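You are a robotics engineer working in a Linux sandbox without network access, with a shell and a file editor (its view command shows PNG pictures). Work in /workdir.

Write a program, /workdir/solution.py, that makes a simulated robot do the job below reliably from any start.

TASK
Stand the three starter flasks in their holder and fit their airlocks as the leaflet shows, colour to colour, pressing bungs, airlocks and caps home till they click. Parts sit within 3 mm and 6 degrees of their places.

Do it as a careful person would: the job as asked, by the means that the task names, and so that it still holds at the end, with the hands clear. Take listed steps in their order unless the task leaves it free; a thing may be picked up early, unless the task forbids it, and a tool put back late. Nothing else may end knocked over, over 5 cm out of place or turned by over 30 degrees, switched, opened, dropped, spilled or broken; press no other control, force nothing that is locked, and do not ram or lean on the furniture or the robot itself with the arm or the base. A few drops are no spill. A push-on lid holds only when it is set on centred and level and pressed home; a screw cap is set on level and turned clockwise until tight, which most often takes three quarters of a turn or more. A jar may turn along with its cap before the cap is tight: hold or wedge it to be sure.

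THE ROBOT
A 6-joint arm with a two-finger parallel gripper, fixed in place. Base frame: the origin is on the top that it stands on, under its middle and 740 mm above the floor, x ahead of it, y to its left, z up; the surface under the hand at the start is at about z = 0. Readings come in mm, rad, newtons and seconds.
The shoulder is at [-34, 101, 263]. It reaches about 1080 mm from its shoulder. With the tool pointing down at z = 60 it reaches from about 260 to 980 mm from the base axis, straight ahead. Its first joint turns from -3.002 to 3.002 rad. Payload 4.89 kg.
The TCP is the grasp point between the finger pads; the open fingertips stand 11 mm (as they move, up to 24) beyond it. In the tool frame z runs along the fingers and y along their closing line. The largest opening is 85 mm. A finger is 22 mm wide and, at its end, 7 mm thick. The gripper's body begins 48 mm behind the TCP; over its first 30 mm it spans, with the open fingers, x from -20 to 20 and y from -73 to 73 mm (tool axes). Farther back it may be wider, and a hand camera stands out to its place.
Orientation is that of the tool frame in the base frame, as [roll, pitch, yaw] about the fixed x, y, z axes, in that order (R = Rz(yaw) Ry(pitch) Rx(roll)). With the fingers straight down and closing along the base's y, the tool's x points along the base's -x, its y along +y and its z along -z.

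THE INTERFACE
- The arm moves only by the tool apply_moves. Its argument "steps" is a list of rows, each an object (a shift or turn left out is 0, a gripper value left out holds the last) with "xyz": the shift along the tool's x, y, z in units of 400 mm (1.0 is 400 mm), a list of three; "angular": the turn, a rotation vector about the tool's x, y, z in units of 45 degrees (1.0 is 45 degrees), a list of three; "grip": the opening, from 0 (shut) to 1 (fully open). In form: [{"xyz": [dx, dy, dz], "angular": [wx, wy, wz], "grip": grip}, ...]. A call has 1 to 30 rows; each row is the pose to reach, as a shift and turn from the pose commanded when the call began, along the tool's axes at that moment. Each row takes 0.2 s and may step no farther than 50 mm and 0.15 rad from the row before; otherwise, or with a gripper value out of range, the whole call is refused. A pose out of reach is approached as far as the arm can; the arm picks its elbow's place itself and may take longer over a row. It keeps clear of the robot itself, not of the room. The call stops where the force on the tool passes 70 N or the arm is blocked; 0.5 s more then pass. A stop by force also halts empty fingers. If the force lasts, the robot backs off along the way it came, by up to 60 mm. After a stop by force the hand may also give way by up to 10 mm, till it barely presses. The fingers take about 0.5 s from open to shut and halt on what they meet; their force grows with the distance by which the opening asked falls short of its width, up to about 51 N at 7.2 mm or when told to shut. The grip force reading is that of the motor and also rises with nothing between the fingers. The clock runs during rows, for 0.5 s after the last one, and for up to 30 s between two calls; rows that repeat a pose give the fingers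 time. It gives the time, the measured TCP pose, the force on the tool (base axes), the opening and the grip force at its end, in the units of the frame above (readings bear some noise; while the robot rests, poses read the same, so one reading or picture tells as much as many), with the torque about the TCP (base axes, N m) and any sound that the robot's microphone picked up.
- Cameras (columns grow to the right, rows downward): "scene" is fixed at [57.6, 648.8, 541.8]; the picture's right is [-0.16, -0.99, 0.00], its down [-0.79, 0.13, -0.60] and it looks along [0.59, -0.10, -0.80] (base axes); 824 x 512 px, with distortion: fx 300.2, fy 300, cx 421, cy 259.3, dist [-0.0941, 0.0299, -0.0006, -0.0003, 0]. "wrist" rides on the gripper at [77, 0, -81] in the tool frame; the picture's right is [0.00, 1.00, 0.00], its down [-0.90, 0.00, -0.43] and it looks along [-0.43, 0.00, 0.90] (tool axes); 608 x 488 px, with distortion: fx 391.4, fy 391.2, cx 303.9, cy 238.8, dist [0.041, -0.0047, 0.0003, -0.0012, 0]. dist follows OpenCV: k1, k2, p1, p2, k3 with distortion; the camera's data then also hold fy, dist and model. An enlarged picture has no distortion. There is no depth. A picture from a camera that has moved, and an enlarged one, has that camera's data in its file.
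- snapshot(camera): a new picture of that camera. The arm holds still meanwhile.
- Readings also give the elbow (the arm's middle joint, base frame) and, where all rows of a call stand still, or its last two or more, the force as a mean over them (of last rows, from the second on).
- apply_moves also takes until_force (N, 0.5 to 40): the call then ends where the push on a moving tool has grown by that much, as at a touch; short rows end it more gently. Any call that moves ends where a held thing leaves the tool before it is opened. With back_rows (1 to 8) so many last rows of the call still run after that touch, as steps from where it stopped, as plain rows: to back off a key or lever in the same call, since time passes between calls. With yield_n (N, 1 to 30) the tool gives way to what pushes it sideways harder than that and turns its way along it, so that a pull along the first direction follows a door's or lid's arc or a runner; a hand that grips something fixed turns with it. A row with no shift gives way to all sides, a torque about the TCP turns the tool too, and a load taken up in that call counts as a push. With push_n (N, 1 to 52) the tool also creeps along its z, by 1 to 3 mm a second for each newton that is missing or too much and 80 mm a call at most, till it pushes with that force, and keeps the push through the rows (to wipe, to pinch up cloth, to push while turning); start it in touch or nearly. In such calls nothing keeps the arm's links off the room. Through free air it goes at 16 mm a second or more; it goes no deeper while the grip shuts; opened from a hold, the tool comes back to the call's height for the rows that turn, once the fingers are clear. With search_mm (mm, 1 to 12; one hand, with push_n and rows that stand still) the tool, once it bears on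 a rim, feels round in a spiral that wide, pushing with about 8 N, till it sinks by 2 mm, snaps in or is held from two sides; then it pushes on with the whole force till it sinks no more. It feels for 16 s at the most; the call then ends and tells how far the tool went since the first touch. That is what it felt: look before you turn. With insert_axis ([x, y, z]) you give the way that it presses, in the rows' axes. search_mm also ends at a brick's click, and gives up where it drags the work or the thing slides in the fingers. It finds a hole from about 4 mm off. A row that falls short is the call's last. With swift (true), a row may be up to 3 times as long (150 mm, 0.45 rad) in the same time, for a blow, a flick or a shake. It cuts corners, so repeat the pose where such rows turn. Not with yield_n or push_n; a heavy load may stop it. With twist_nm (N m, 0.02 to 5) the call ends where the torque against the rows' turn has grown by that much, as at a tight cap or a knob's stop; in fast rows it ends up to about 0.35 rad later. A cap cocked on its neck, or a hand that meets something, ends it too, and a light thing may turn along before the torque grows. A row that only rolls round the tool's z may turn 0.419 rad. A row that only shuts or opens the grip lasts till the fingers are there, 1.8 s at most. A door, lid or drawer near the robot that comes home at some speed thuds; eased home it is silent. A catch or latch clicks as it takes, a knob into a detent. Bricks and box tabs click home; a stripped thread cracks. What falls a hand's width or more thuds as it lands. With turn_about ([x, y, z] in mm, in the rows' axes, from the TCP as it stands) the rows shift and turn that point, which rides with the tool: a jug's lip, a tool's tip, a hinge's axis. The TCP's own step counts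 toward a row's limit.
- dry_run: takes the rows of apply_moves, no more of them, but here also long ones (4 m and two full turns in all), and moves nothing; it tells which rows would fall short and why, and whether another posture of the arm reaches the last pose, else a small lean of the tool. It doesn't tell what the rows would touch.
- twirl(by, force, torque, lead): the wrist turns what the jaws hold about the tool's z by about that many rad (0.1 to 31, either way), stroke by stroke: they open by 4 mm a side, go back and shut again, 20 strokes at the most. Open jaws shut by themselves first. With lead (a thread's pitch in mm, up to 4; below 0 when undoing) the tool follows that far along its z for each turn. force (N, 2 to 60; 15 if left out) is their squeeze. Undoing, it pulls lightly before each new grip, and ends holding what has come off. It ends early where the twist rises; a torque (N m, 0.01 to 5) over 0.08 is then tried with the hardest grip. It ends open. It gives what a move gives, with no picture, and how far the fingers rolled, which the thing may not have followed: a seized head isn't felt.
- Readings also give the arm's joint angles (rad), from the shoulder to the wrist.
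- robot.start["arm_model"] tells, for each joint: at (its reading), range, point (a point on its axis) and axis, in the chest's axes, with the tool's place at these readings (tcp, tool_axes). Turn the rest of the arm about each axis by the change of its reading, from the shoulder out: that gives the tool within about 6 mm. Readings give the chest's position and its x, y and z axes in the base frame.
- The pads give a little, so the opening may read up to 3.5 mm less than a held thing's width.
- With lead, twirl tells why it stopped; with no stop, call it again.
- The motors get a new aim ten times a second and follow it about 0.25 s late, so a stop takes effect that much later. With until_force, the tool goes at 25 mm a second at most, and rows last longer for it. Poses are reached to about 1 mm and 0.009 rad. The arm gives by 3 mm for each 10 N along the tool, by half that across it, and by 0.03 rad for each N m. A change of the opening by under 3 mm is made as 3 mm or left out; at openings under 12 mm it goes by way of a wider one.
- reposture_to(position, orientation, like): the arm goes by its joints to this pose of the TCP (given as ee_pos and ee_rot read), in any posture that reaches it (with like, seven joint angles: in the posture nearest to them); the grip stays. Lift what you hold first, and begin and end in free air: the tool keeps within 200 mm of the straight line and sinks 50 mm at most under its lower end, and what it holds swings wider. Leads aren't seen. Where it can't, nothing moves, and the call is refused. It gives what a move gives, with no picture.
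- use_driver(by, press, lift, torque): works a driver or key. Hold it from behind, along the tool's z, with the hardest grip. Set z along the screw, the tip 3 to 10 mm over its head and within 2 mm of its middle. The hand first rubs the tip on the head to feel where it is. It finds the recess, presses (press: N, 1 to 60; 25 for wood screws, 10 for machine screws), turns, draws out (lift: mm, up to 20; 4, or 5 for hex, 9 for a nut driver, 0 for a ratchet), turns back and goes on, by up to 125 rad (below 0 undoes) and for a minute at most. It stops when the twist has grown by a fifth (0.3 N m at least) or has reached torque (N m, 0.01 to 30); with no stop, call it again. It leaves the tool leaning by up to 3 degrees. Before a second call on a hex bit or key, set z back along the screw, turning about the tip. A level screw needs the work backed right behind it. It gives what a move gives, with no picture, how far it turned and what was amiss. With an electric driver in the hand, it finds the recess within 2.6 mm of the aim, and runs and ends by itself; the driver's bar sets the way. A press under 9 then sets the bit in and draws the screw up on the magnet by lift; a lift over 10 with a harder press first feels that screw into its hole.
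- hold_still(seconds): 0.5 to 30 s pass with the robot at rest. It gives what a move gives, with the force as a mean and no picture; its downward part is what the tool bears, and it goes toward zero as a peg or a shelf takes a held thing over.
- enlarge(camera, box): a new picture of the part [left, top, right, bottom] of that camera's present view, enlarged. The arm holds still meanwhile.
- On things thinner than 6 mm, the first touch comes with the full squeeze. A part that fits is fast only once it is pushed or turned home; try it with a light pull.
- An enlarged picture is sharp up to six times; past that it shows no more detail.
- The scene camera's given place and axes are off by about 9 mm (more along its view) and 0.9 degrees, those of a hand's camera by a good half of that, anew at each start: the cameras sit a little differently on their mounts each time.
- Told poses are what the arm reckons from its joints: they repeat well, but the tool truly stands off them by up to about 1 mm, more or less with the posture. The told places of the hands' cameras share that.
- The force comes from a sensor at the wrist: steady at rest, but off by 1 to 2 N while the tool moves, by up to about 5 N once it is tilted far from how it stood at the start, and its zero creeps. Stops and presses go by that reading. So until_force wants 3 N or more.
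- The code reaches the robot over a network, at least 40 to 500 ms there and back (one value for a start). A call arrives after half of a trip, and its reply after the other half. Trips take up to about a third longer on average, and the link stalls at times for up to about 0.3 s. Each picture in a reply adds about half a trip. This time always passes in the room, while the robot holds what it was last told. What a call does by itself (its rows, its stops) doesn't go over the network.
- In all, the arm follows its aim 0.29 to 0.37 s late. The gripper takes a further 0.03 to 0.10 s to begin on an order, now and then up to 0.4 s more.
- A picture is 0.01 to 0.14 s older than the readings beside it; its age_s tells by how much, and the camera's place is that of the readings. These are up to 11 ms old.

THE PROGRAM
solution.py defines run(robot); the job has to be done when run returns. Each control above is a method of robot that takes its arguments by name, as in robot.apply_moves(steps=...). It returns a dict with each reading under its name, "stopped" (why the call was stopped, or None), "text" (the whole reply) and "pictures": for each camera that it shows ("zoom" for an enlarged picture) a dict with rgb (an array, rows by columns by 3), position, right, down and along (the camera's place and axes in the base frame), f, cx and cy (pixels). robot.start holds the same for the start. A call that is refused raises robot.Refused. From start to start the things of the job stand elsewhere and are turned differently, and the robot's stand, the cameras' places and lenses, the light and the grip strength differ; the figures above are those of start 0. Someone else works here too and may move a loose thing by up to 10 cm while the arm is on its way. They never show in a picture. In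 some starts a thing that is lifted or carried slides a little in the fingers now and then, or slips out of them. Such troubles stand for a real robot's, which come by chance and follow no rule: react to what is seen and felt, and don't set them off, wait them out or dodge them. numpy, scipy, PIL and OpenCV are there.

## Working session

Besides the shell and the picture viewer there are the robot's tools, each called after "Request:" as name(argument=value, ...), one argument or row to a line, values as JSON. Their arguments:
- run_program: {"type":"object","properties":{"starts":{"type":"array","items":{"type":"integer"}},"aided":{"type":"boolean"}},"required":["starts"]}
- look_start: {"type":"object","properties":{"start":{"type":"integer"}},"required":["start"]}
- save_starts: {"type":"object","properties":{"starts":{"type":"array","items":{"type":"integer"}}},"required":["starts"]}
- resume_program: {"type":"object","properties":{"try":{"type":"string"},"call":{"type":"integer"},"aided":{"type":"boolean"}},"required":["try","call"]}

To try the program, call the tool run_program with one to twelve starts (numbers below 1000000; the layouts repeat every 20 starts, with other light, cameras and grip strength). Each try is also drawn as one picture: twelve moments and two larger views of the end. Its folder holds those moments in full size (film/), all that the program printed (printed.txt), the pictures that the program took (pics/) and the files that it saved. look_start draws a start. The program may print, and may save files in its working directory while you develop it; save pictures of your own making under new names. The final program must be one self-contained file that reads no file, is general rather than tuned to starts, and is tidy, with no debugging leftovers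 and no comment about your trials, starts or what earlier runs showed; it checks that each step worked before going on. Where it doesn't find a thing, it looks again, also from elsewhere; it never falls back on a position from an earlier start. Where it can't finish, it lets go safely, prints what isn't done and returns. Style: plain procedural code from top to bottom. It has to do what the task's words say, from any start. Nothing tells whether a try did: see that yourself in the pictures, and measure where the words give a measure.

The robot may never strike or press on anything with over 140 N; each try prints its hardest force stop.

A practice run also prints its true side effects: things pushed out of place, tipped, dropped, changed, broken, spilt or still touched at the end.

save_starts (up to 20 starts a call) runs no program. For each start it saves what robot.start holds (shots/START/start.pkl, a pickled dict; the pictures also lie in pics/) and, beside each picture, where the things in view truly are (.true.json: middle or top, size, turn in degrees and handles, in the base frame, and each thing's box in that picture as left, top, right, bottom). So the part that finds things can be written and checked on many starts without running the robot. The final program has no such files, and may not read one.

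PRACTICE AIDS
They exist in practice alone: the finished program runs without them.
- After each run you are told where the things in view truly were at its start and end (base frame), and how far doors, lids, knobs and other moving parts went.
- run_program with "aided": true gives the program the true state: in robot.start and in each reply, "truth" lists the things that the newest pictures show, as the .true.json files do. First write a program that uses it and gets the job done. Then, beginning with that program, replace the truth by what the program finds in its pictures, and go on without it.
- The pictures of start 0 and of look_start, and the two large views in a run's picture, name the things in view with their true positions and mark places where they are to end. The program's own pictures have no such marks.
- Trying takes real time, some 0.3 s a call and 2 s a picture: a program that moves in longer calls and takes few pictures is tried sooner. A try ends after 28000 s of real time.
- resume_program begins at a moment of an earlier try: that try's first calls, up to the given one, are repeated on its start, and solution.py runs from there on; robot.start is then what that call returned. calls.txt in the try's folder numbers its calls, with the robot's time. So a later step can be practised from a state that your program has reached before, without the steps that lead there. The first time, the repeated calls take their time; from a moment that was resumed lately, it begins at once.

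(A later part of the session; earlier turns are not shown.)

View /workdir/tmp/a.png

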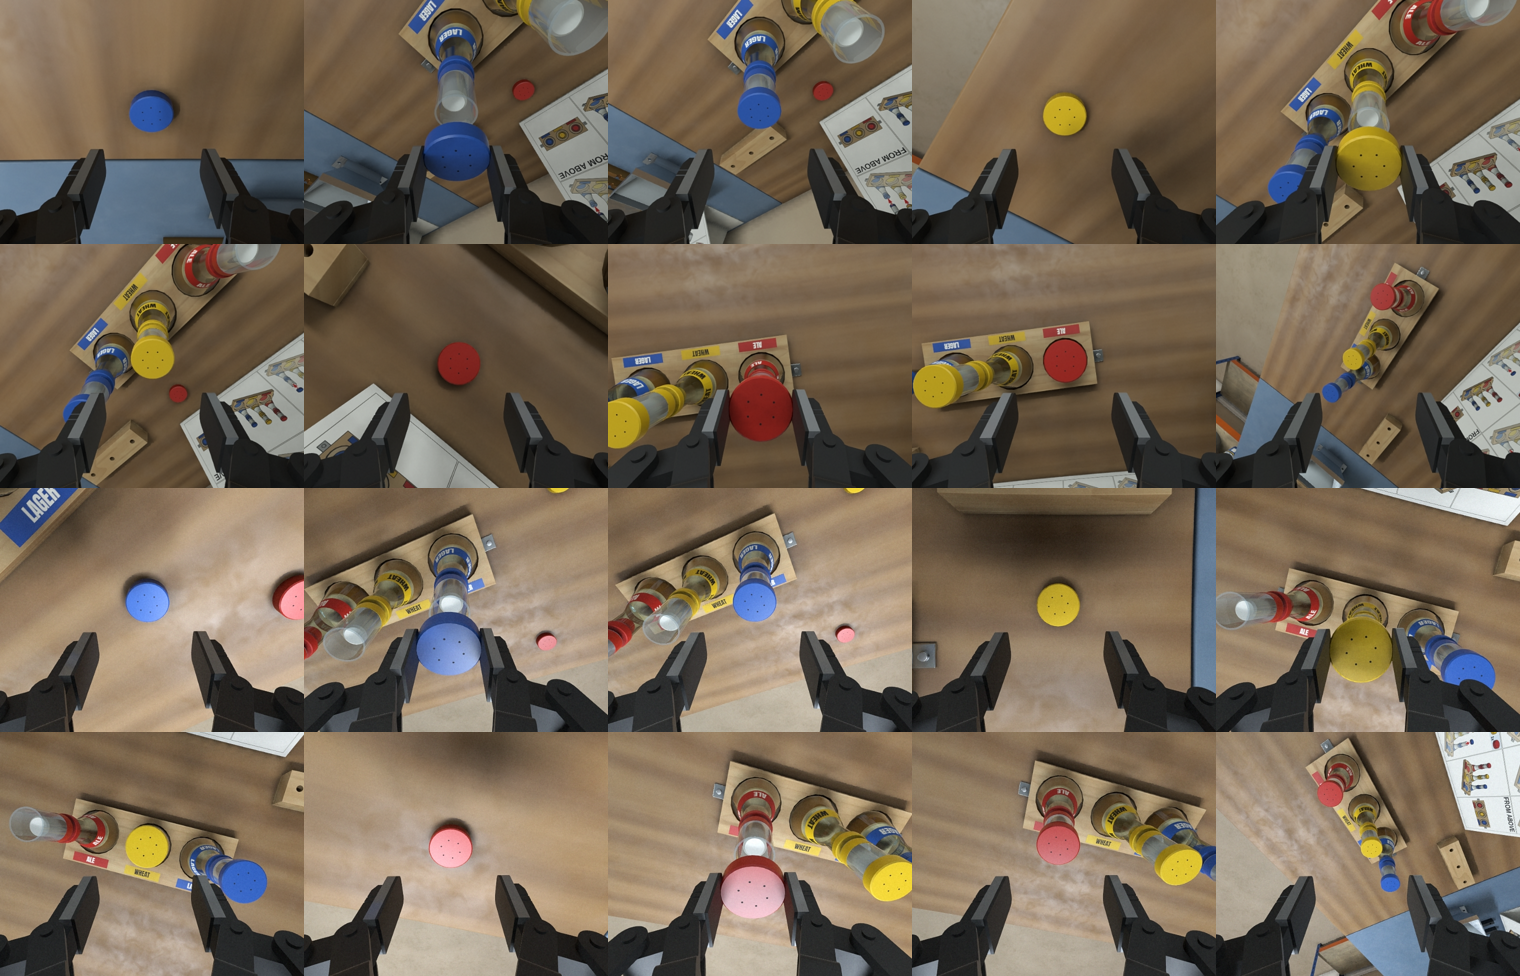

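Request:
run_program(
  starts=[2012,2013,2014,2015,2016,2017,2018,2019,2020,2021,2022,2023],
  aided=false,
)

```text
start 2012: the program ran to its end; ended at 514 s after 323 calls; force stops 0; side effects: none; picture: runs/091_start2012/film.png
truly, at the start (base frame, mm): red taped flask middle [379.0, -129.0, 70.0], turned -18.0 degrees; white airlock bell middle [247.0, -755.0, 21.0], turned 67.0 degrees; yellow taped flask middle [389.0, -364.0, 70.0], turned -9.0 degrees; white airlock bell middle [555.0, -692.0, 21.0], turned 112.0 degrees; blue taped flask middle [109.0, -275.0, 70.0], turned 76.0 degrees; white airlock bell middle [360.0, -470.0, 21.0], turned 0.0 degrees; red bung middle [501.0, -645.0, 16.0], turned 103.0 degrees; red banded airlock middle [215.0, -705.0, 17.0], turned -89.0 degrees; red dust cap middle [374.0, -264.0, 6.0], turned -159.0 degrees; yellow bung middle [218.0, -599.0, 16.0], turned -172.0 degrees; yellow banded airlock middle [414.0, -496.0, 17.0], turned -34.0 degrees; yellow dust cap middle [298.0, -605.0, 6.0], turned -103.0 degrees; blue bung middle [93.0, -720.0, 16.0], turned 92.0 degrees; blue banded airlock middle [327.0, -710.0, 17.0], turned -108.0 degrees; blue dust cap middle [113.0, -420.0, 6.0], turned 2.0 degrees; airlock leaflet middle [592.0, -291.0, 133.0], turned -88.0 degrees
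truly, at the end (base frame, mm): red taped flask middle [257.0, -232.0, 76.0], turned 44.0 degrees; white airlock bell middle [257.0, -446.0, 185.0], turned 78.0 degrees; yellow taped flask middle [259.0, -343.0, 78.0], turned -31.0 degrees; white airlock bell middle [265.0, -349.0, 187.0], turned 96.0 degrees; blue taped flask middle [257.0, -448.0, 76.0], turned 81.0 degrees; white airlock bell middle [257.0, -231.0, 185.0], turned 11.0 degrees; red bung middle [257.0, -232.0, 142.0], turned -151.0 degrees; red banded airlock middle [257.0, -232.0, 177.0], turned 8.0 degrees; red dust cap middle [257.0, -232.0, 221.0], turned -159.0 degrees; yellow bung middle [262.0, -347.0, 144.0], turned -158.0 degrees; yellow banded airlock middle [264.0, -349.0, 179.0], turned -151.0 degrees; yellow dust cap middle [267.0, -352.0, 223.0], turned -127.0 degrees; blue bung middle [257.0, -448.0, 142.0], turned 112.0 degrees; blue banded airlock middle [257.0, -448.0, 177.0], turned -130.0 degrees; blue dust cap middle [257.0, -448.0, 221.0], turned 31.0 degrees; airlock leaflet middle [592.0, -291.0, 133.0], turned -88.0 degrees
All three flasks stand in the holder with their airlocks fitted.

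start 2013: the program ran to its end; ended at 508 s after 299 calls; force stops 0; side effects: none; picture: runs/091_start2013/film.png
truly, at the start (base frame, mm): red taped flask middle [454.0, -373.0, 70.0], turned 126.0 degrees; white airlock bell middle [853.0, -164.0, 21.0], turned 16.0 degrees; yellow taped flask middle [347.0, -58.0, 70.0], turned 53.0 degrees; white airlock bell middle [583.0, -59.0, 21.0], turned -167.0 degrees; blue taped flask middle [249.0, -245.0, 70.0], turned -23.0 degrees; white airlock bell middle [861.0, -274.0, 21.0], turned 100.0 degrees; red bung middle [680.0, -389.0, 16.0], turned 139.0 degrees; red banded airlock middle [658.0, -45.0, 17.0], turned -41.0 degrees; red dust cap middle [663.0, -299.0, 6.0], turned -72.0 degrees; yellow bung middle [824.0, -409.0, 16.0], turned 103.0 degrees; yellow banded airlock middle [691.0, -133.0, 17.0], turned 74.0 degrees; yellow dust cap middle [779.0, -340.0, 6.0], turned 35.0 degrees; blue bung middle [728.0, -211.0, 16.0], turned -170.0 degrees; blue banded airlock middle [806.0, -90.0, 17.0], turned 172.0 degrees; blue dust cap middle [841.0, 59.0, 6.0], turned -59.0 degrees; airlock leaflet middle [487.0, 129.0, 133.0], turned -4.0 degrees
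truly, at the end (base frame, mm): red taped flask middle [382.0, -193.0, 76.0], turned 132.0 degrees; white airlock bell middle [499.0, -188.0, 187.0], turned -3.0 degrees; yellow taped flask middle [494.0, -192.0, 78.0], turned -31.0 degrees; white airlock bell middle [384.0, -194.0, 185.0], turned 50.0 degrees; blue taped flask middle [597.0, -192.0, 76.0], turned 54.0 degrees; white airlock bell middle [596.0, -192.0, 185.0], turned 87.0 degrees; red bung middle [382.0, -193.0, 142.0], turned 74.0 degrees; red banded airlock middle [382.0, -193.0, 177.0], turned -141.0 degrees; red dust cap middle [382.0, -193.0, 221.0], turned -43.0 degrees; yellow bung middle [498.0, -189.0, 144.0], turned 97.0 degrees; yellow banded airlock middle [501.0, -188.0, 179.0], turned -103.0 degrees; yellow dust cap middle [503.0, -186.0, 223.0], turned 35.0 degrees; blue bung middle [597.0, -192.0, 142.0], turned -176.0 degrees; blue banded airlock middle [597.0, -192.0, 177.0], turned -136.0 degrees; blue dust cap middle [597.0, -192.0, 221.0], turned -37.0 degrees
All three flasks stand in the holder with their airlocks fitted.

start 2014: the program ran to its end; ended at 574 s after 326 calls; force stops 0; side effects: none; picture: runs/091_start2014/film.png
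truly, at the start (base frame, mm): red taped flask middle [280.0, 293.0, 70.0], turned -144.0 degrees; white airlock bell middle [39.0, 632.0, 21.0], turned -114.0 degrees; yellow taped flask middle [10.0, 472.0, 70.0], turned 58.0 degrees; white airlock bell middle [17.0, 562.0, 21.0], turned -154.0 degrees; blue taped flask middle [126.0, 236.0, 70.0], turned 70.0 degrees; white airlock bell middle [279.0, 775.0, 21.0], turned -34.0 degrees; red bung middle [75.0, 934.0, 16.0], turned -167.0 degrees; red banded airlock middle [164.0, 646.0, 25.0], turned -125.0 degrees; red dust cap middle [111.0, 787.0, 6.0], turned 4.0 degrees; yellow bung middle [191.0, 808.0, 16.0], turned -64.0 degrees; yellow banded airlock middle [324.0, 659.0, 17.0], turned 38.0 degrees; yellow dust cap middle [-148.0, 853.0, 6.0], turned 8.0 degrees; blue bung middle [163.0, 914.0, 16.0], turned -62.0 degrees; blue banded airlock middle [32.0, 766.0, 17.0], turned -172.0 degrees; blue dust cap middle [375.0, 812.0, 6.0], turned -44.0 degrees; airlock leaflet middle [-179.0, 493.0, 133.0], turned 95.0 degrees
truly, at the end (base frame, mm): red taped flask middle [144.0, 433.0, 76.0], turned -115.0 degrees; white airlock bell middle [134.0, 553.0, 187.0], turned -121.0 degrees; yellow taped flask middle [141.0, 543.0, 78.0], turned 36.0 degrees; white airlock bell middle [143.0, 432.0, 185.0], turned -165.0 degrees; blue taped flask middle [143.0, 648.0, 76.0], turned -16.0 degrees; white airlock bell middle [143.0, 649.0, 185.0], turned -25.0 degrees; red bung middle [144.0, 433.0, 142.0], turned 105.0 degrees; red banded airlock middle [144.0, 433.0, 177.0], turned -73.0 degrees; red dust cap middle [144.0, 433.0, 221.0], turned -11.0 degrees; yellow bung middle [138.0, 547.0, 144.0],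 turned -64.0 degrees; yellow banded airlock middle [136.0, 549.0, 179.0], turned -22.0 degrees; yellow dust cap middle [134.0, 552.0, 223.0], turned -21.0 degrees; blue bung middle [143.0, 648.0, 142.0], turned -134.0 degrees; blue banded airlock middle [143.0, 648.0, 177.0], turned -37.0 degrees; blue dust cap middle [143.0, 648.0, 221.0], turned -29.0 degrees
yellow flask: it slipped from the fingers
yellow flask: the arm was stopped on its way (stopped in row 5: the held thing left the tool; the commanded pose is now the measured one)
All three flasks stand in the holder with their airlocks fitted.

start 2015: the program ran to its end; ended at 532 s after 307 calls; force stops 0; side effects: none; picture: runs/091_start2015/film.png
truly, at the start (base frame, mm): red taped flask middle [447.0, 385.0, 70.0], turned -64.0 degrees; white airlock bell middle [138.0, 962.0, 21.0], turned 99.0 degrees; yellow taped flask middle [118.0, 437.0, 70.0], turned 105.0 degrees; white airlock bell middle [333.0, 545.0, 21.0], turned -144.0 degrees; blue taped flask middle [267.0, 169.0, 70.0], turned 116.0 degrees; white airlock bell middle [105.0, 707.0, 21.0], turned -54.0 degrees; red bung middle [185.0, 845.0, 16.0], turned -90.0 degrees; red banded airlock middle [-33.0, 869.0, 17.0], turned -174.0 degrees; red dust cap middle [109.0, 623.0, 6.0], turned -146.0 degrees; yellow bung middle [318.0, 917.0, 16.0], turned 63.0 degrees; yellow banded airlock middle [231.0, 630.0, 25.0], turned 110.0 degrees; yellow dust cap middle [164.0, 778.0, 6.0], turned -161.0 degrees; blue bung middle [124.0, 539.0, 16.0], turned 143.0 degrees; blue banded airlock middle [352.0, 779.0, 17.0], turned 113.0 degrees; blue dust cap middle [446.0, 836.0, 6.0], turned -22.0 degrees;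 long dip tube middle [306.0, -108.0, 128.0], turned 90.0 degrees
truly, at the end (base frame, mm): red taped flask middle [244.0, 432.0, 76.0], turned -44.0 degrees; white airlock bell middle [237.0, 552.0, 187.0], turned -151.0 degrees; yellow taped flask middle [241.0, 543.0, 78.0], turned 104.0 degrees; white airlock bell middle [243.0, 648.0, 185.0], turned -132.0 degrees; blue taped flask middle [243.0, 648.0, 76.0], turned -144.0 degrees; red bung middle [244.0, 432.0, 142.0], turned -114.0 degrees; red banded airlock middle [244.0, 432.0, 177.0], turned 33.0 degrees; red dust cap middle [244.0, 432.0, 221.0], turned 177.0 degrees; yellow bung middle [237.0, 547.0, 144.0], turned 106.0 degrees; yellow banded airlock middle [236.0, 549.0, 179.0], turned -29.0 degrees; yellow dust cap middle [233.0, 552.0, 223.0], turned -154.0 degrees; blue bung middle [243.0, 648.0, 142.0], turned 134.0 degrees; blue banded airlock middle [243.0, 648.0, 177.0], turned -11.0 degrees; blue dust cap middle [243.0, 648.0, 221.0], turned 31.0 degrees
All three flasks stand in the holder with their airlocks fitted.

start 2016: the program ran to its end; ended at 489 s after 302 calls; force stops 0; side effects: none; picture: runs/091_start2016/film.png
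truly, at the start (base frame, mm): red taped flask middle [373.0, 252.0, 70.0], turned -106.0 degrees; white airlock bell middle [109.0, 917.0, 21.0], turned 95.0 degrees; yellow taped flask middle [49.0, 553.0, 70.0], turned 83.0 degrees; white airlock bell middle [16.0, 691.0, 21.0], turned -10.0 degrees; blue taped flask middle [52.0, 396.0, 70.0], turned -71.0 degrees; white airlock bell middle [262.0, 860.0, 21.0], turned -73.0 degrees; red bung middle [71.0, 651.0, 16.0], turned 25.0 degrees; red banded airlock middle [114.0, 837.0, 17.0], turned -87.0 degrees; red dust cap middle [310.0, 620.0, 6.0], turned 147.0 degrees; yellow bung middle [132.0, 778.0, 16.0], turned -10.0 degrees; yellow banded airlock middle [70.0, 717.0, 17.0], turned 92.0 degrees; yellow dust cap middle [297.0, 743.0, 6.0], turned -147.0 degrees; blue bung middle [410.0, 943.0, 16.0], turned -180.0 degrees; blue banded airlock middle [237.0, 807.0, 17.0], turned 125.0 degrees; blue dust cap middle [103.0, 873.0, 6.0], turned -86.0 degrees; airlock leaflet middle [-144.0, 507.0, 133.0], turned 92.0 degrees
truly, at the end (base frame, mm): red taped flask middle [193.0, 432.0, 76.0], turned -71.0 degrees; white airlock bell middle [185.0, 549.0, 187.0], turned 89.0 degrees; yellow taped flask middle [191.0, 544.0, 79.0], turned 59.0 degrees; white airlock bell middle [191.0, 431.0, 185.0], turned -34.0 degrees; blue taped flask middle [193.0, 648.0, 76.0], turned -84.0 degrees; white airlock bell middle [192.0, 648.0, 185.0], turned -79.0 degrees; red bung middle [193.0, 432.0, 142.0], turned 1.0 degrees; red banded airlock middle [193.0, 432.0, 177.0], turned 58.0 degrees; red dust cap middle [193.0, 432.0, 221.0], turned -178.0 degrees; yellow bung middle [188.0, 547.0, 144.0], turned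 -19.0 degrees; yellow banded airlock middle [186.0, 549.0, 179.0], turned 2.0 degrees; yellow dust cap middle [184.0, 552.0, 223.0], turned -153.0 degrees; blue bung middle [193.0, 648.0, 142.0], turned 70.0 degrees; blue banded airlock middle [193.0, 648.0, 177.0], turned 166.0 degrees; blue dust cap middle [193.0, 648.0, 221.0], turned -144.0 degrees
All three flasks stand in the holder with their airlocks fitted.

start 2017: the program ran to its end; ended at 504 s after 308 calls; force stops 0; side effects: none; picture: runs/091_start2017/film.png
truly, at the start (base frame, mm): red taped flask middle [-6.0, 394.0, 70.0], turned 9.0 degrees; white airlock bell middle [337.0, 773.0, 21.0], turned -2.0 degrees; yellow taped flask middle [129.0, 314.0, 70.0], turned 72.0 degrees; white airlock bell middle [174.0, 932.0, 21.0], turned -174.0 degrees; blue taped flask middle [-34.0, 225.0, 70.0], turned 94.0 degrees; white airlock bell middle [229.0, 754.0, 21.0], turned 131.0 degrees; red bung middle [169.0, 875.0, 16.0], turned 176.0 degrees; red banded airlock middle [58.0, 655.0, 17.0], turned 155.0 degrees; red dust cap middle [-22.0, 587.0, 6.0], turned -170.0 degrees; yellow bung middle [121.0, 803.0, 16.0], turned -29.0 degrees; yellow banded airlock middle [-41.0, 717.0, 17.0], turned 71.0 degrees; yellow dust cap middle [385.0, 655.0, 6.0], turned 56.0 degrees; blue bung middle [232.0, 452.0, 16.0], turned -45.0 degrees; blue banded airlock middle [-11.0, 496.0, 17.0], turned -22.0 degrees; blue dust cap middle [-200.0, 897.0, 6.0], turned 19.0 degrees; airlock leaflet middle [-191.0, 540.0, 133.0], turned 90.0 degrees
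truly, at the end (base frame, mm): red taped flask middle [143.0, 432.0, 76.0], turned -9.0 degrees; white airlock bell middle [144.0, 430.0, 185.0], turned -4.0 degrees; yellow taped flask middle [142.0, 544.0, 78.0], turned 14.0 degrees; white airlock bell middle [134.0, 553.0, 187.0], turned -125.0 degrees; blue taped flask middle [142.0, 648.0, 76.0], turned 167.0 degrees; white airlock bell middle [142.0, 648.0, 185.0], turned 127.0 degrees; red bung middle [143.0, 432.0, 142.0], turned 163.0 degrees; red banded airlock middle [143.0, 432.0, 177.0], turned 44.0 degrees; red dust cap middle [143.0, 432.0, 221.0], turned 153.0 degrees; yellow bung middle [139.0, 548.0, 144.0], turned -36.0 degrees; yellow banded airlock middle [137.0, 550.0, 179.0], turned 8.0 degrees; yellow dust cap middle [135.0, 553.0, 223.0], turned 72.0 degrees; blue bung middle [142.0, 648.0, 142.0], turned -59.0 degrees; blue banded airlock middle [142.0, 648.0, 177.0], turned 0.0 degrees; blue dust cap middle [142.0, 648.0, 221.0], turned 79.0 degrees
All three flasks stand in the holder with their airlocks fitted.

start 2018: the program ran to its end; ended at 469 s after 292 calls; force stops 0; side effects: none; picture: runs/091_start2018/film.png
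truly, at the start (base frame, mm): red taped flask middle [298.0, 501.0, 70.0], turned -26.0 degrees; white airlock bell middle [148.0, 751.0, 21.0], turned -94.0 degrees; yellow taped flask middle [-9.0, 361.0, 70.0], turned 6.0 degrees; white airlock bell middle [184.0, 855.0, 21.0], turned -180.0 degrees; blue taped flask middle [134.0, 172.0, 70.0], turned 64.0 degrees; white airlock bell middle [-24.0, 537.0, 21.0], turned -44.0 degrees; red bung middle [46.0, 877.0, 16.0], turned -12.0 degrees; red banded airlock middle [-164.0, 730.0, 17.0], turned 119.0 degrees; red dust cap middle [273.0, 667.0, 6.0], turned 1.0 degrees; yellow bung middle [200.0, 797.0, 16.0], turned -7.0 degrees; yellow banded airlock middle [-35.0, 832.0, 55.0], turned 95.0 degrees; yellow dust cap middle [-11.0, 606.0, 6.0], turned -39.0 degrees; blue bung middle [19.0, 474.0, 16.0], turned 95.0 degrees; blue banded airlock middle [363.0, 725.0, 17.0], turned 17.0 degrees; blue dust cap middle [276.0, 823.0, 6.0], turned -136.0 degrees
truly, at the end (base frame, mm): red taped flask middle [143.0, 383.0, 76.0], turned -20.0 degrees; white airlock bell middle [137.0, 504.0, 187.0], turned -88.0 degrees; yellow taped flask middle [142.0, 494.0, 78.0], turned -9.0 degrees; white airlock bell middle [142.0, 598.0, 185.0], turned 180.0 degrees; blue taped flask middle [143.0, 598.0, 76.0], turned -40.0 degrees; red bung middle [143.0, 383.0, 142.0], turned -27.0 degrees; red banded airlock middle [143.0, 383.0, 177.0], turned 161.0 degrees; red dust cap middle [143.0, 383.0, 221.0], turned 1.0 degrees; yellow bung middle [139.0, 498.0, 144.0], turned 1.0 degrees; yellow banded airlock middle [138.0, 501.0, 179.0], turned 88.0 degrees; yellow dust cap middle [136.0, 504.0, 223.0], turned -46.0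 degrees; blue bung middle [143.0, 598.0, 142.0], turned 89.0 degrees; blue banded airlock middle [143.0, 598.0, 177.0], turned 28.0 degrees; blue dust cap middle [143.0, 598.0, 221.0], turned -135.0 degrees
All three flasks stand in the holder with their airlocks fitted.

start 2019: the program ran to its end; ended at 553 s after 333 calls; force stops 0; side effects: none; picture: runs/091_start2019/film.png
truly, at the start (base frame, mm): red taped flask middle [184.0, 307.0, 70.0], turned -8.0 degrees; white airlock bell middle [147.0, 768.0, 21.0], turned -46.0 degrees; yellow taped flask middle [361.0, 371.0, 70.0], turned -40.0 degrees; white airlock bell middle [16.0, 680.0, 21.0], turned -5.0 degrees; blue taped flask middle [56.0, 205.0, 70.0], turned 127.0 degrees; white airlock bell middle [243.0, 776.0, 21.0], turned 59.0 degrees; red bung middle [434.0, 830.0, 16.0], turned 86.0 degrees; red banded airlock middle [263.0, 933.0, 17.0], turned -27.0 degrees; red dust cap middle [381.0, 551.0, 6.0], turned 50.0 degrees; yellow bung middle [328.0, 829.0, 16.0], turned -52.0 degrees; yellow banded airlock middle [107.0, 470.0, 23.0], turned 167.0 degrees; yellow dust cap middle [411.0, 710.0, 6.0], turned 67.0 degrees; blue bung middle [122.0, 925.0, 16.0], turned 131.0 degrees; blue banded airlock middle [204.0, 668.0, 25.0], turned 5.0 degrees; blue dust cap middle [-154.0, 739.0, 6.0], turned -42.0 degrees
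truly, at the end (base frame, mm): red taped flask middle [194.0, 433.0, 76.0], turned 11.0 degrees; white airlock bell middle [192.0, 648.0, 185.0], turned -46.0 degrees; yellow taped flask middle [192.0, 544.0, 78.0], turned -9.0 degrees; white airlock bell middle [194.0, 433.0, 185.0], turned -21.0 degrees; blue taped flask middle [193.0, 648.0, 76.0], turned 32.0 degrees; white airlock bell middle [188.0, 552.0, 187.0], turned 56.0 degrees; red bung middle [194.0, 433.0, 142.0], turned 18.0 degrees; red banded airlock middle [194.0, 433.0, 177.0], turned -49.0 degrees; red dust cap middle [194.0, 433.0, 221.0], turned 57.0 degrees; yellow bung middle [189.0, 548.0, 144.0], turned -52.0 degrees; yellow banded airlock middle [188.0, 551.0, 179.0], turned -25.0 degrees; yellow dust cap middle [186.0, 554.0, 223.0], turned 74.0 degrees; blue bung middle [193.0, 648.0, 142.0], turned 58.0 degrees; blue banded airlock middle [193.0, 648.0, 177.0], turned -137.0 degrees; blue dust cap middle [193.0, 648.0, 221.0], turned -34.0 degrees
All three flasks stand in the holder with their airlocks fitted.

start 2020: the program ran to its end; ended at 553 s after 337 calls; force stops 0; side effects: none; picture: runs/091_start2020/film.png
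truly, at the start (base frame, mm): red taped flask middle [358.0, 443.0, 70.0], turned -66.0 degrees; white airlock bell middle [355.0, 734.0, 21.0], turned -94.0 degrees; yellow taped flask middle [48.0, 234.0, 70.0], turned -85.0 degrees; white airlock bell middle [190.0, 725.0, 21.0], turned 113.0 degrees; blue taped flask middle [355.0, 239.0, 70.0], turned -109.0 degrees; white airlock bell middle [253.0, 834.0, 21.0], turned 175.0 degrees; red bung middle [307.0, 884.0, 16.0], turned -151.0 degrees; red banded airlock middle [29.0, 585.0, 17.0], turned -156.0 degrees; red dust cap middle [117.0, 710.0, 6.0], turned 88.0 degrees; yellow bung middle [126.0, 875.0, 16.0], turned -176.0 degrees; yellow banded airlock middle [68.0, 433.0, 17.0], turned -171.0 degrees; yellow dust cap middle [182.0, 780.0, 6.0], turned -75.0 degrees; blue bung middle [91.0, 615.0, 16.0], turned -131.0 degrees; blue banded airlock middle [197.0, 611.0, 25.0], turned -57.0 degrees; blue dust cap middle [193.0, 851.0, 6.0], turned 75.0 degrees; airlock stand middle [28.0, 795.0, 18.0], turned 90.0 degrees
truly, at the end (base frame, mm): red taped flask middle [193.0, 382.0, 76.0], turned -62.0 degrees; white airlock bell middle [193.0, 598.0, 185.0], turned -81.0 degrees; yellow taped flask middle [192.0, 494.0, 79.0], turned -30.0 degrees; white airlock bell middle [188.0, 501.0, 187.0], turned 111.0 degrees; blue taped flask middle [193.0, 598.0, 76.0], turned -56.0 degrees; white airlock bell middle [192.0, 382.0, 185.0], turned 156.0 degrees; red bung middle [193.0, 382.0, 142.0], turned 119.0 degrees; red banded airlock middle [193.0, 382.0, 177.0], turned 30.0 degrees; red dust cap middle [193.0, 382.0, 221.0], turned 64.0 degrees; yellow bung middle [189.0, 498.0, 144.0], turned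 176.0 degrees; yellow banded airlock middle [187.0, 501.0, 179.0], turned -146.0 degrees; yellow dust cap middle [185.0, 504.0, 223.0], turned -104.0 degrees; blue bung middle [193.0, 598.0, 142.0], turned -144.0 degrees; blue banded airlock middle [193.0, 598.0, 177.0], turned -31.0 degrees; blue dust cap middle [193.0, 598.0, 221.0], turned 68.0 degrees
All three flasks stand in the holder with their airlocks fitted.

start 2021: the program ran to its end; ended at 521 s after 304 calls; force stops 0; side effects: none; picture: runs/091_start2021/film.png
truly, at the start (base frame, mm): red taped flask middle [1093.0, -148.0, 70.0], turned -129.0 degrees; white airlock bell middle [798.0, -151.0, 21.0], turned -102.0 degrees; yellow taped flask middle [945.0, -374.0, 70.0], turned -95.0 degrees; white airlock bell middle [573.0, -144.0, 21.0], turned -166.0 degrees; blue taped flask middle [771.0, -21.0, 70.0], turned 78.0 degrees; white airlock bell middle [709.0, -391.0, 21.0], turned 94.0 degrees; red bung middle [398.0, -164.0, 16.0], turned -30.0 degrees; red banded airlock middle [497.0, -213.0, 17.0], turned 162.0 degrees; red dust cap middle [397.0, -265.0, 6.0], turned 17.0 degrees; yellow bung middle [648.0, -366.0, 16.0], turned -7.0 degrees; yellow banded airlock middle [805.0, -349.0, 22.0], turned -48.0 degrees; yellow dust cap middle [654.0, -120.0, 6.0], turned 107.0 degrees; blue bung middle [547.0, -526.0, 16.0], turned -122.0 degrees; blue banded airlock middle [521.0, -318.0, 17.0], turned 95.0 degrees; blue dust cap middle [407.0, -347.0, 6.0], turned 23.0 degrees; airlock stand middle [455.0, -422.0, 18.0], turned -180.0 degrees
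truly, at the end (base frame, mm): red taped flask middle [866.0, -256.0, 76.0], turned -86.0 degrees; white airlock bell middle [652.0, -257.0, 185.0], turned -101.0 degrees; yellow taped flask middle [757.0, -259.0, 78.0], turned 149.0 degrees; white airlock bell middle [751.0, -265.0, 187.0], turned -172.0 degrees; blue taped flask middle [652.0, -257.0, 76.0], turned 58.0 degrees; white airlock bell middle [867.0, -257.0, 185.0], turned 117.0 degrees; red bung middle [866.0, -256.0, 142.0], turned -15.0 degrees; red banded airlock middle [866.0, -256.0, 177.0], turned 106.0 degrees; red dust cap middle [866.0, -256.0, 221.0], turned 52.0 degrees; yellow bung middle [753.0, -263.0, 144.0], turned 14.0 degrees; yellow banded airlock middle [751.0, -265.0, 179.0], turned 89.0 degrees; yellow dust cap middle [749.0, -267.0, 223.0], turned 100.0 degrees; blue bung middle [652.0, -257.0, 142.0], turned -100.0 degrees; blue banded airlock middle [652.0, -257.0, 177.0], turned 129.0 degrees; blue dust cap middle [652.0, -257.0, 221.0], turned 45.0 degrees
yellow bung: the fingers did not take it
All three flasks stand in the holder with their airlocks fitted.

start 2022: the program ran to its end; ended at 706 s after 412 calls; force stops 0; side effects: none; picture: runs/091_start2022/film.png
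truly, at the start (base frame, mm): red taped flask middle [479.0, -273.0, 70.0], turned -174.0 degrees; white airlock bell middle [843.0, -72.0, 21.0], turned -59.0 degrees; yellow taped flask middle [281.0, -335.0, 70.0], turned 48.0 degrees; white airlock bell middle [486.0, 51.0, 21.0], turned 51.0 degrees; blue taped flask middle [125.0, -193.0, 71.0], turned 178.0 degrees; white airlock bell middle [743.0, -227.0, 21.0], turned 36.0 degrees; red bung middle [576.0, -8.0, 16.0], turned -129.0 degrees; red banded airlock middle [725.0, -70.0, 17.0], turned 72.0 degrees; red dust cap middle [812.0, -300.0, 6.0], turned 62.0 degrees; yellow bung middle [723.0, -140.0, 16.0], turned -32.0 degrees; yellow banded airlock middle [363.0, -172.0, 35.0], turned 76.0 degrees; yellow dust cap middle [723.0, 105.0, 6.0], turned -17.0 degrees; blue bung middle [612.0, -312.0, 16.0], turned -106.0 degrees; blue banded airlock middle [476.0, -24.0, 17.0], turned -6.0 degrees; blue dust cap middle [828.0, -217.0, 6.0], turned -151.0 degrees; airlock leaflet middle [429.0, 198.0, 133.0], turned -1.0 degrees
truly, at the end (base frame, mm): red taped flask middle [331.0, -143.0, 76.0], turned 176.0 degrees; white airlock bell middle [452.0, -139.0, 187.0], turned -74.0 degrees; yellow taped flask middle [444.0, -142.0, 78.0], turned 81.0 degrees; white airlock bell middle [330.0, -142.0, 185.0], turned 18.0 degrees; blue taped flask middle [125.0, -193.0, 71.0], turned 178.0 degrees; white airlock bell middle [743.0, -227.0, 21.0], turned 36.0 degrees; red bung middle [331.0, -143.0, 142.0], turned -120.0 degrees; red banded airlock middle [331.0, -143.0, 177.0], turned -51.0 degrees; red dust cap middle [331.0, -143.0, 221.0], turned -171.0 degrees; yellow bung middle [449.0, -140.0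, 144.0], turned -48.0 degrees; yellow banded airlock middle [451.0, -139.0, 179.0], turned 24.0 degrees; yellow dust cap middle [454.0, -137.0, 223.0], turned -62.0 degrees; blue bung middle [612.0, -312.0, 16.0], turned -106.0 degrees; blue banded airlock middle [476.0, -24.0, 17.0], turned -6.0 degrees; blue dust cap middle [828.0, -217.0, 6.0], turned -151.0 degrees
blue flask: it was not found
blue flask: it was not found
blue flask: it was not found
blue flask: it was not found
blue flask: it was not found
blue flask: it was not found
blue flask: it was not found
blue flask: it was not found
blue flask: it was not found
blue flask: it was not found
Not done: blue flask, blue bung, blue airlock, blue bell, blue cap

start 2023: the program ran to its end; ended at 591 s after 328 calls; force stops 0; side effects: none; picture: runs/091_start2023/film.png
truly, at the start (base frame, mm): red taped flask middle [322.0, 475.0, 70.0], turned -90.0 degrees; white airlock bell middle [324.0, 753.0, 21.0], turned 43.0 degrees; yellow taped flask middle [42.0, 406.0, 70.0], turned 128.0 degrees; white airlock bell middle [95.0, 698.0, 21.0], turned 109.0 degrees; blue taped flask middle [75.0, 220.0, 70.0], turned -52.0 degrees; white airlock bell middle [342.0, 707.0, 21.0], turned -31.0 degrees; red bung middle [134.0, 807.0, 16.0], turned -111.0 degrees; red banded airlock middle [-160.0, 856.0, 17.0], turned 125.0 degrees; red dust cap middle [84.0, 532.0, 6.0], turned 19.0 degrees; yellow bung middle [237.0, 810.0, 16.0], turned 20.0 degrees; yellow banded airlock middle [-12.0, 569.0, 17.0], turned 172.0 degrees; yellow dust cap middle [368.0, 625.0, 6.0], turned 26.0 degrees; blue bung middle [149.0, 720.0, 16.0], turned -104.0 degrees; blue banded airlock middle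 [193.0, 609.0, 25.0], turned -94.0 degrees; blue dust cap middle [110.0, 879.0, 6.0], turned 166.0 degrees; airlock stand middle [28.0, 795.0, 18.0], turned 90.0 degrees
truly, at the end (base frame, mm): red taped flask middle [195.0, 381.0, 76.0], turned -86.0 degrees; white airlock bell middle [184.0, 503.0, 187.0], turned 46.0 degrees; yellow taped flask middle [191.0, 494.0, 78.0], turned 126.0 degrees; white airlock bell middle [194.0, 381.0, 185.0], turned 113.0 degrees; blue taped flask middle [193.0, 598.0, 76.0], turned -146.0 degrees; white airlock bell middle [193.0, 597.0, 185.0], turned -15.0 degrees; red bung middle [195.0, 381.0, 142.0], turned -135.0 degrees; red banded airlock middle [195.0, 381.0, 177.0], turned -29.0 degrees; red dust cap middle [195.0, 381.0, 221.0], turned -12.0 degrees; yellow bung middle [188.0, 498.0, 144.0], turned 13.0 degrees; yellow banded airlock middle [187.0, 500.0, 179.0], turned -38.0 degrees; yellow dust cap middle [185.0, 502.0, 223.0], turned 41.0 degrees; blue bung middle [193.0, 598.0, 142.0], turned -112.0 degrees; blue banded airlock middle [193.0, 598.0, 177.0], turned 11.0 degrees; blue dust cap middle [193.0, 598.0, 221.0], turned 159.0 degrees
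yellow flask: it slipped from the fingers
All three flasks stand in the holder with their airlocks fitted.
```

```bash
cd /workdir && sed -n 1,75p dev/p1_geometry.py && grep -n -A22 "POCKET_FIT =" dev/p4_plan.py && grep -n -A16 "def seat_of" dev/p4_plan.py && cat tmp/t101.py && cat dev/dev.py && ls *.md notes* 2>/dev/null
```

```text
"""Stand three flasks in their holder, then fit bungs, airlocks, bells and caps, colour to colour.

Lengths are in mm, angles in rad, forces in N. A thing is a dict with its kind, its colour and its
pose: "o" is the middle of its lower end and "R" its axes, of which z runs up through it.
"""
import types

import cv2
import numpy as np
from scipy.sparse.csgraph import dijkstra
from scipy.spatial.transform import Rotation

S = types.SimpleNamespace()  # what is known of the robot and the bench
UP = np.array([0.0, 0.0, 1.0])
COLOURS = ("red", "yellow", "blue")


class Trouble(Exception):
    """A step did not work."""


# ---------------------------------------------------------------- shapes of the things

# Each part is a stack of cones: (lower height, its radius, upper height, its radius, how it looks).
CONES = {
    "flask": [(0, 36, 10, 42.5, "glass"), (10, 42.5, 59.5, 29.45, "glass"), (59.5, 29.45, 81.6, 22.95, "colour"),
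              (81.6, 22.95, 103, 17, "glass"), (103, 17, 140, 18.5, "glass")],
    "bung": [(0, 12.3, 6.8, 14.55, "colour"), (6.8, 14.55, 21, 14.55, "colour"), (21, 19.5, 31, 19.5, "colour"),
             (31, 19.5, 32, 18.5, "colour")],
    "airlock": [(0, 3.45, 8, 4.65, "grey"), (8, 4.65, 28, 4.65, "grey"), (28, 9.6, 35, 17, "grey"),
                (35, 17.65, 48.8, 17.65, "colour"), (48.8, 17.05, 94, 17.05, "grey")],
    "bell": [(0, 11, 40, 11, "grey"), (40, 11, 42, 9, "grey")],
    "cap": [(0, 20.2, 11, 20.2, "colour"), (11, 20.2, 12, 19.2, "colour")],
}
# The outline that the hand keeps clear of: (heights, radii).
OUTLINE = {
    "flask": ((0, 8, 14, 103, 140), (36, 42.5, 42.5, 19, 19)),
    "bung": ((0, 18, 32), (14, 19.5, 19.5)),
    "airlock": ((0, 25, 33, 94), (4.5, 5, 17, 17)),
    "bell": ((0, 42), (11, 11)),
    "cap": ((0, 12), (20.2, 20.2)),
}
# A part on its side: (the rise of its axis, the height of its lower end's middle).
LYING = {"flask": (-0.18, 43.6), "bung": (0.33, 11.3), "airlock": (0, 17), "bell": (0, 11), "cap": (0, 20.2)}
PITCH, POCKET_FLOOR, HOLDER_TOP = 108.0, 6.0, 22.0
STAND_SIZE = np.array([184.0, 56.0, 36.0])
LEAFLET_WIDTH, LEAFLET_LENGTH, LEAFLET_LEAN = 420.0, 297.0, 0.47
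# The holder's x runs from red to blue and its y toward the wall. The arm stays short of the wall
# and above the gear that stands at both ends of the bench: boxes as (low corner, high corner).
WALL = 440.0
BENCH_GEAR = [((470, -30, 0), (640, 160, 106)), ((640, -20, 0), (1300, 440, 275)),
              ((-1100, -360, 0), (-600, 0, 250))]
UNSEEN = [((-420, -350, 0), (640, 440, 150)), ((-340, 240, 0), (300, 440, 275))]  # until it has been looked at
WORK_AREA = ((-470.0, -345.0), (530.0, 430.0))


def unit(v):
    return v / np.linalg.norm(v, axis=-1, keepdims=True)


def turn(rotation_vector):
    return Rotation.from_rotvec(rotation_vector).as_matrix()


def turn_vector(R):
    return Rotation.from_matrix(R).as_rotvec()


def angle_between(a, b):
    return np.arccos(np.clip(np.sum(unit(a) * unit(b), -1), -1, 1))


def align(a, b):
    """The smallest turn that takes direction a to direction b."""
    normal = np.cross(a, b)
26:POCKET_FIT = {"red": ((0, 0.7, 0), (0, 0, 0)), "yellow": ((-1.8, -1.7, 2.8), (-0.058, 0.061, 0)),
27-              "blue": ((0, 0, 0), (0, 0, 0))}
28-STAND_OFF, HOVER = 70.0, 46.0
29-
30-
31-def part_named(kind, colour):
32-    return next(part for part in S.parts if (part["kind"], part["colour"]) == (kind, colour))
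33-
34-
35-def column(colour):
36-    return [thing for thing in known_things() if thing["colour"] == colour and thing["state"] == "fitted"]
37-
38-
39-def seat_of(part):
40-    """The part as it is to end: in or on its flask once that stands, and else where that flask is to stand."""
41-    base = part_named("flask", part["colour"])
42-    if base["state"] != "fitted":
43-        shift, twist = POCKET_FIT[part["colour"]]
44-        base = {"o": to_world(S.holder, np.add(shift, (pocket_x(part["colour"]), 0, POCKET_FLOOR))),
45-                "R": S.holder["R"] @ turn(twist)}
46-    return dict(part, o=on_axis(base, SEATS[part["kind"]]), R=base["R"], state="fitted", drawback=0)
47-
48-
39:def seat_of(part):
40-    """The part as it is to end: in or on its flask once that stands, and else where that flask is to stand."""
41-    base = part_named("flask", part["colour"])
42-    if base["state"] != "fitted":
43-        shift, twist = POCKET_FIT[part["colour"]]
44-        base = {"o": to_world(S.holder, np.add(shift, (pocket_x(part["colour"]), 0, POCKET_FLOOR))),
45-                "R": S.holder["R"] @ turn(twist)}
46-    return dict(part, o=on_axis(base, SEATS[part["kind"]]), R=base["R"], state="fitted", drawback=0)
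47-
48-
49-def release_pose(grasp, goal):
50-    """Where a part is let go. The fingers don't fit into an airlock, so a bell is let go from the rim's height:
51-    plumb over its seat, and a little uphill of that where the airlock leans."""
52-    if goal["kind"] == "bell" and goal["state"] == "fitted":
53-        rim = SEATS["airlock"] + CONES["airlock"][-1][2] - SEATS["bell"]
54-        return dict(goal, o=goal["o"] + (rim + 2 - grasp["lowest"]) * unit(UP - 0.4 * axis_of(goal)))
55-    return goal
import re,sys,glob
import numpy as np
# list the settle sequences: z of flask origin at each try, with true z afterwards
for d in sorted(sum([glob.glob(g) for g in sys.argv[1:]],[])):
    try: L=open(d+'/full.txt').read().split('\n')
    except: continue
    for i,l in enumerate(L):
        if l.startswith('  settled'):
            j=i-1; hs=[]
            while L[j].startswith('    ') and re.search(r' n1[0-9] ',L[j]):
                m=re.search(r'F \[([^\]]*)\].* h \[([^\]]*)\]',L[j]); hs.append((float(m.group(2).split()[2]),float(m.group(1).split()[2]))); j-=1
            k=i
            while k<len(L) and not L[k].startswith('  done') and 'RECOVER' not in L[k]: k+=1
            if k==len(L): continue
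            m=re.search(r'\[(\w+) flask.*true tilt (\d+) z \[([\d.]+), ([\d.]+)',L[k])
            if not m: print(d,L[k][:80]); continue
            if m.group(1)=='yellow': continue
            print(d[5:],m.group(1),'true',m.group(2),m.group(3),m.group(4),' '.join(f'{h-6:.1f}/{f:.0f}' for h,f in hs[::-1]))


# ================================================================ development hooks (not part of the final program)
import pickle, time, os, copy
np.set_printoptions(precision=1, suppress=True, linewidth=200)
D = types.SimpleNamespace(calls=0, truth=[], n=0, verbose=VERBOSE)
NAMES = {'flask': 'taped flask', 'bung': 'bung', 'airlock': 'banded airlock', 'bell': 'white airlock bell', 'cap': 'dust cap'}

class Proxy:
    def __init__(self, robot): self.r = robot; self.start = robot.start; self.Refused = robot.Refused
    def __getattr__(self, name):
        def call(**kw):
            D.calls += 1
            reply = getattr(self.r, name)(**kw)
            if reply.get('truth') and name == 'snapshot': D.truth = reply['truth']
            if name == 'snapshot': D.raw = reply['pictures'].get('wrist')
            if 'leant' in reply.get('text', ''): say(0, '  LEANT', D.calls, [l for l in reply['text'].split('\n') if 'leant' in l])
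            return reply
        return call

def state():
    return copy.deepcopy({k: v for k, v in vars(S).items() if k not in ('robot', 'reply', 'faces')})

def true_of(part):
    c = [t for t in D.truth if NAMES[part['kind']] in t['name'] and (part['kind'] == 'bell' or part['colour'] in t['name'])]
    return min(c, key=lambda t: np.linalg.norm(t['centre'] - middle_of(part))) if c else None

def err(part):
    t = true_of(part)
    a = axis_of(part)
    return f"[{name_of(part)} est {middle_of(part)} tilt {np.degrees(np.arccos(np.clip(a[2], -1, 1))):.1f}" + (f" err {middle_of(part) - t['centre']} true tilt {t['tilt']} z {t['foot_top_z']}]" if t else "]")

def wrap(name, before=None, after=None):
    old = globals()[name]
    def new(*a, **k):
        if before: before(*a, **k)
        out = old(*a, **k)
        if after: after(out, *a, **k)
        return out
    globals()[name] = new

def say(level, *a):
    text = ' '.join(str(x) for x in a)
    if level <= D.verbose: print(text)
    with open('full.txt', 'a') as f: f.write(text + '\n')

def on_picture(pic):
    D.n += 1
    os.makedirs('log', exist_ok=True)
    pickle.dump((D.raw, state(), D.truth), open(f'log/p{D.calls:04d}.pkl', 'wb'))

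def checkpoint(tag):
    def f(part, *a):
        os.makedirs('log', exist_ok=True)
        pickle.dump(state(), open(f'log/c{D.calls:04d}.pkl', 'wb'))
        say(1, f"== {tag} {name_of(part)} {part['colour']} call {D.calls} t {S.reply['time']} cpu {time.process_time():.0f}")
    return f

def on_send(ok, poses, **k):
    extra = f" h {S.held['o']}" if S.held is not None else ''
    say(3, f"    {D.calls} t{S.reply['time']} n{len(poses)} {k or ''} p {S.p} off {S.p - S.aim_p} F {S.force} T {np.array(S.reply['torque']).round(2).tolist()} w {S.width}{extra} {S.reply.get('heard') or ''} {(S.reply['stopped'] or '')[:60]}")

def on_plan(plan, part, goals, *a):
    if plan is None: say(2, '  plan: none for', name_of(part)); return
    g, pick, goal = plan
    say(2, f"  plan {name_of(part)}: lean {np.degrees(np.arctan2(-g['R'][0, 2], -g['R'][2, 2])):.0f} lowest {g['lowest']} cost {g['cost']:.0f}+{pick['cost']:.0f} open {pick['opening']} away {pick['away']}")

wrap('take_picture', after=on_picture)
wrap('fit', before=checkpoint('fit'), after=lambda out, part: say(1, '  done', 'clicked' if S.clicked else 'NO CLICK', err(part)))
wrap('move_aside', before=checkpoint('aside'), after=lambda out, part: say(1, '  done', err(part)))
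wrap('send', after=on_send)
wrap('plan_move', after=on_plan)
wrap('look_again', after=lambda out, part, *a: say(2, f'  look {D.calls}: moved {0 if out else 99}', err(part)))
wrap('look_at_load', before=lambda part, goal: setattr(D, 'g', dict(S.grasp)),
     after=lambda out, part, goal: say(2, f'  load {D.calls}: shift', on_axis(S.grasp, S.grasp['height']) - on_axis(D.g, D.g['height']), 'turn', np.degrees(turn_vector(S.grasp['R'] @ D.g['R'].T)), err(part), *[err(c) for c in column(part['colour'])[-1:]]))
wrap('survey', after=lambda out: say(1, 'survey', S.holder['o'], S.mount[:3], np.degrees(S.mount[3:]), [f['kind'] for f in S.fixtures], 'lost', [name_of(p) for p in S.parts if p['state'] == 'lost']))
wrap('search', before=lambda part, *a: say(1, '  SEARCH', name_of(part), D.calls))

wrap('recover', before=lambda part: say(1, '  RECOVER', name_of(part), D.calls, S.p, S.width))
wrap('press_down', before=checkpoint('press'))
_run = run
def run(robot):
    robot = Proxy(robot)
    if RESUME:
        D.calls = int(RESUME[-8:-4])
        S.robot, S.faces = robot, {}
        st = pickle.load(open(RESUME, 'rb'))
        vars(S).update(st[1] if isinstance(st, tuple) else st)
        p, R = S.p, S.R
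        S.reply = dict(robot.start)
        (experiment if "experiment" in globals() else lambda: (work(), finish()))()
    else:
        _run(robot)

def on_finish(out):
    for t in D.truth:
        if 'flask' in t['name']:
            c = t['name'].split()[0]
            say(0, 'END', c, 'tilt', t['tilt'], t['foot_top_z'], 'centre in holder', to_local(S.holder, np.array(t['centre'])) - (pocket_x(c), 0, 0), 'est', to_local(S.holder, middle_of(part_named('flask', c))) - (pocket_x(c), 0, 0))
    say(0, 'cpu', round(time.process_time()))
wrap('finish', after=on_finish)

def on_settle(out, seat):
    say(1, '  settled', D.calls, 'height', round(height_over(seat), 2))
wrap('settle', after=on_settle)

def on_hang(out, part, pose):
    say(1, '  hung', D.calls - D.hang, 'calls, tilt mrad', round(1000 * angle_between(axis_of(part), axis_of(pose)), 1), 'off', part['o'] - pose['o'])
wrap('hang_bell', before=lambda *a: setattr(D, 'hang', D.calls), after=on_hang)
```

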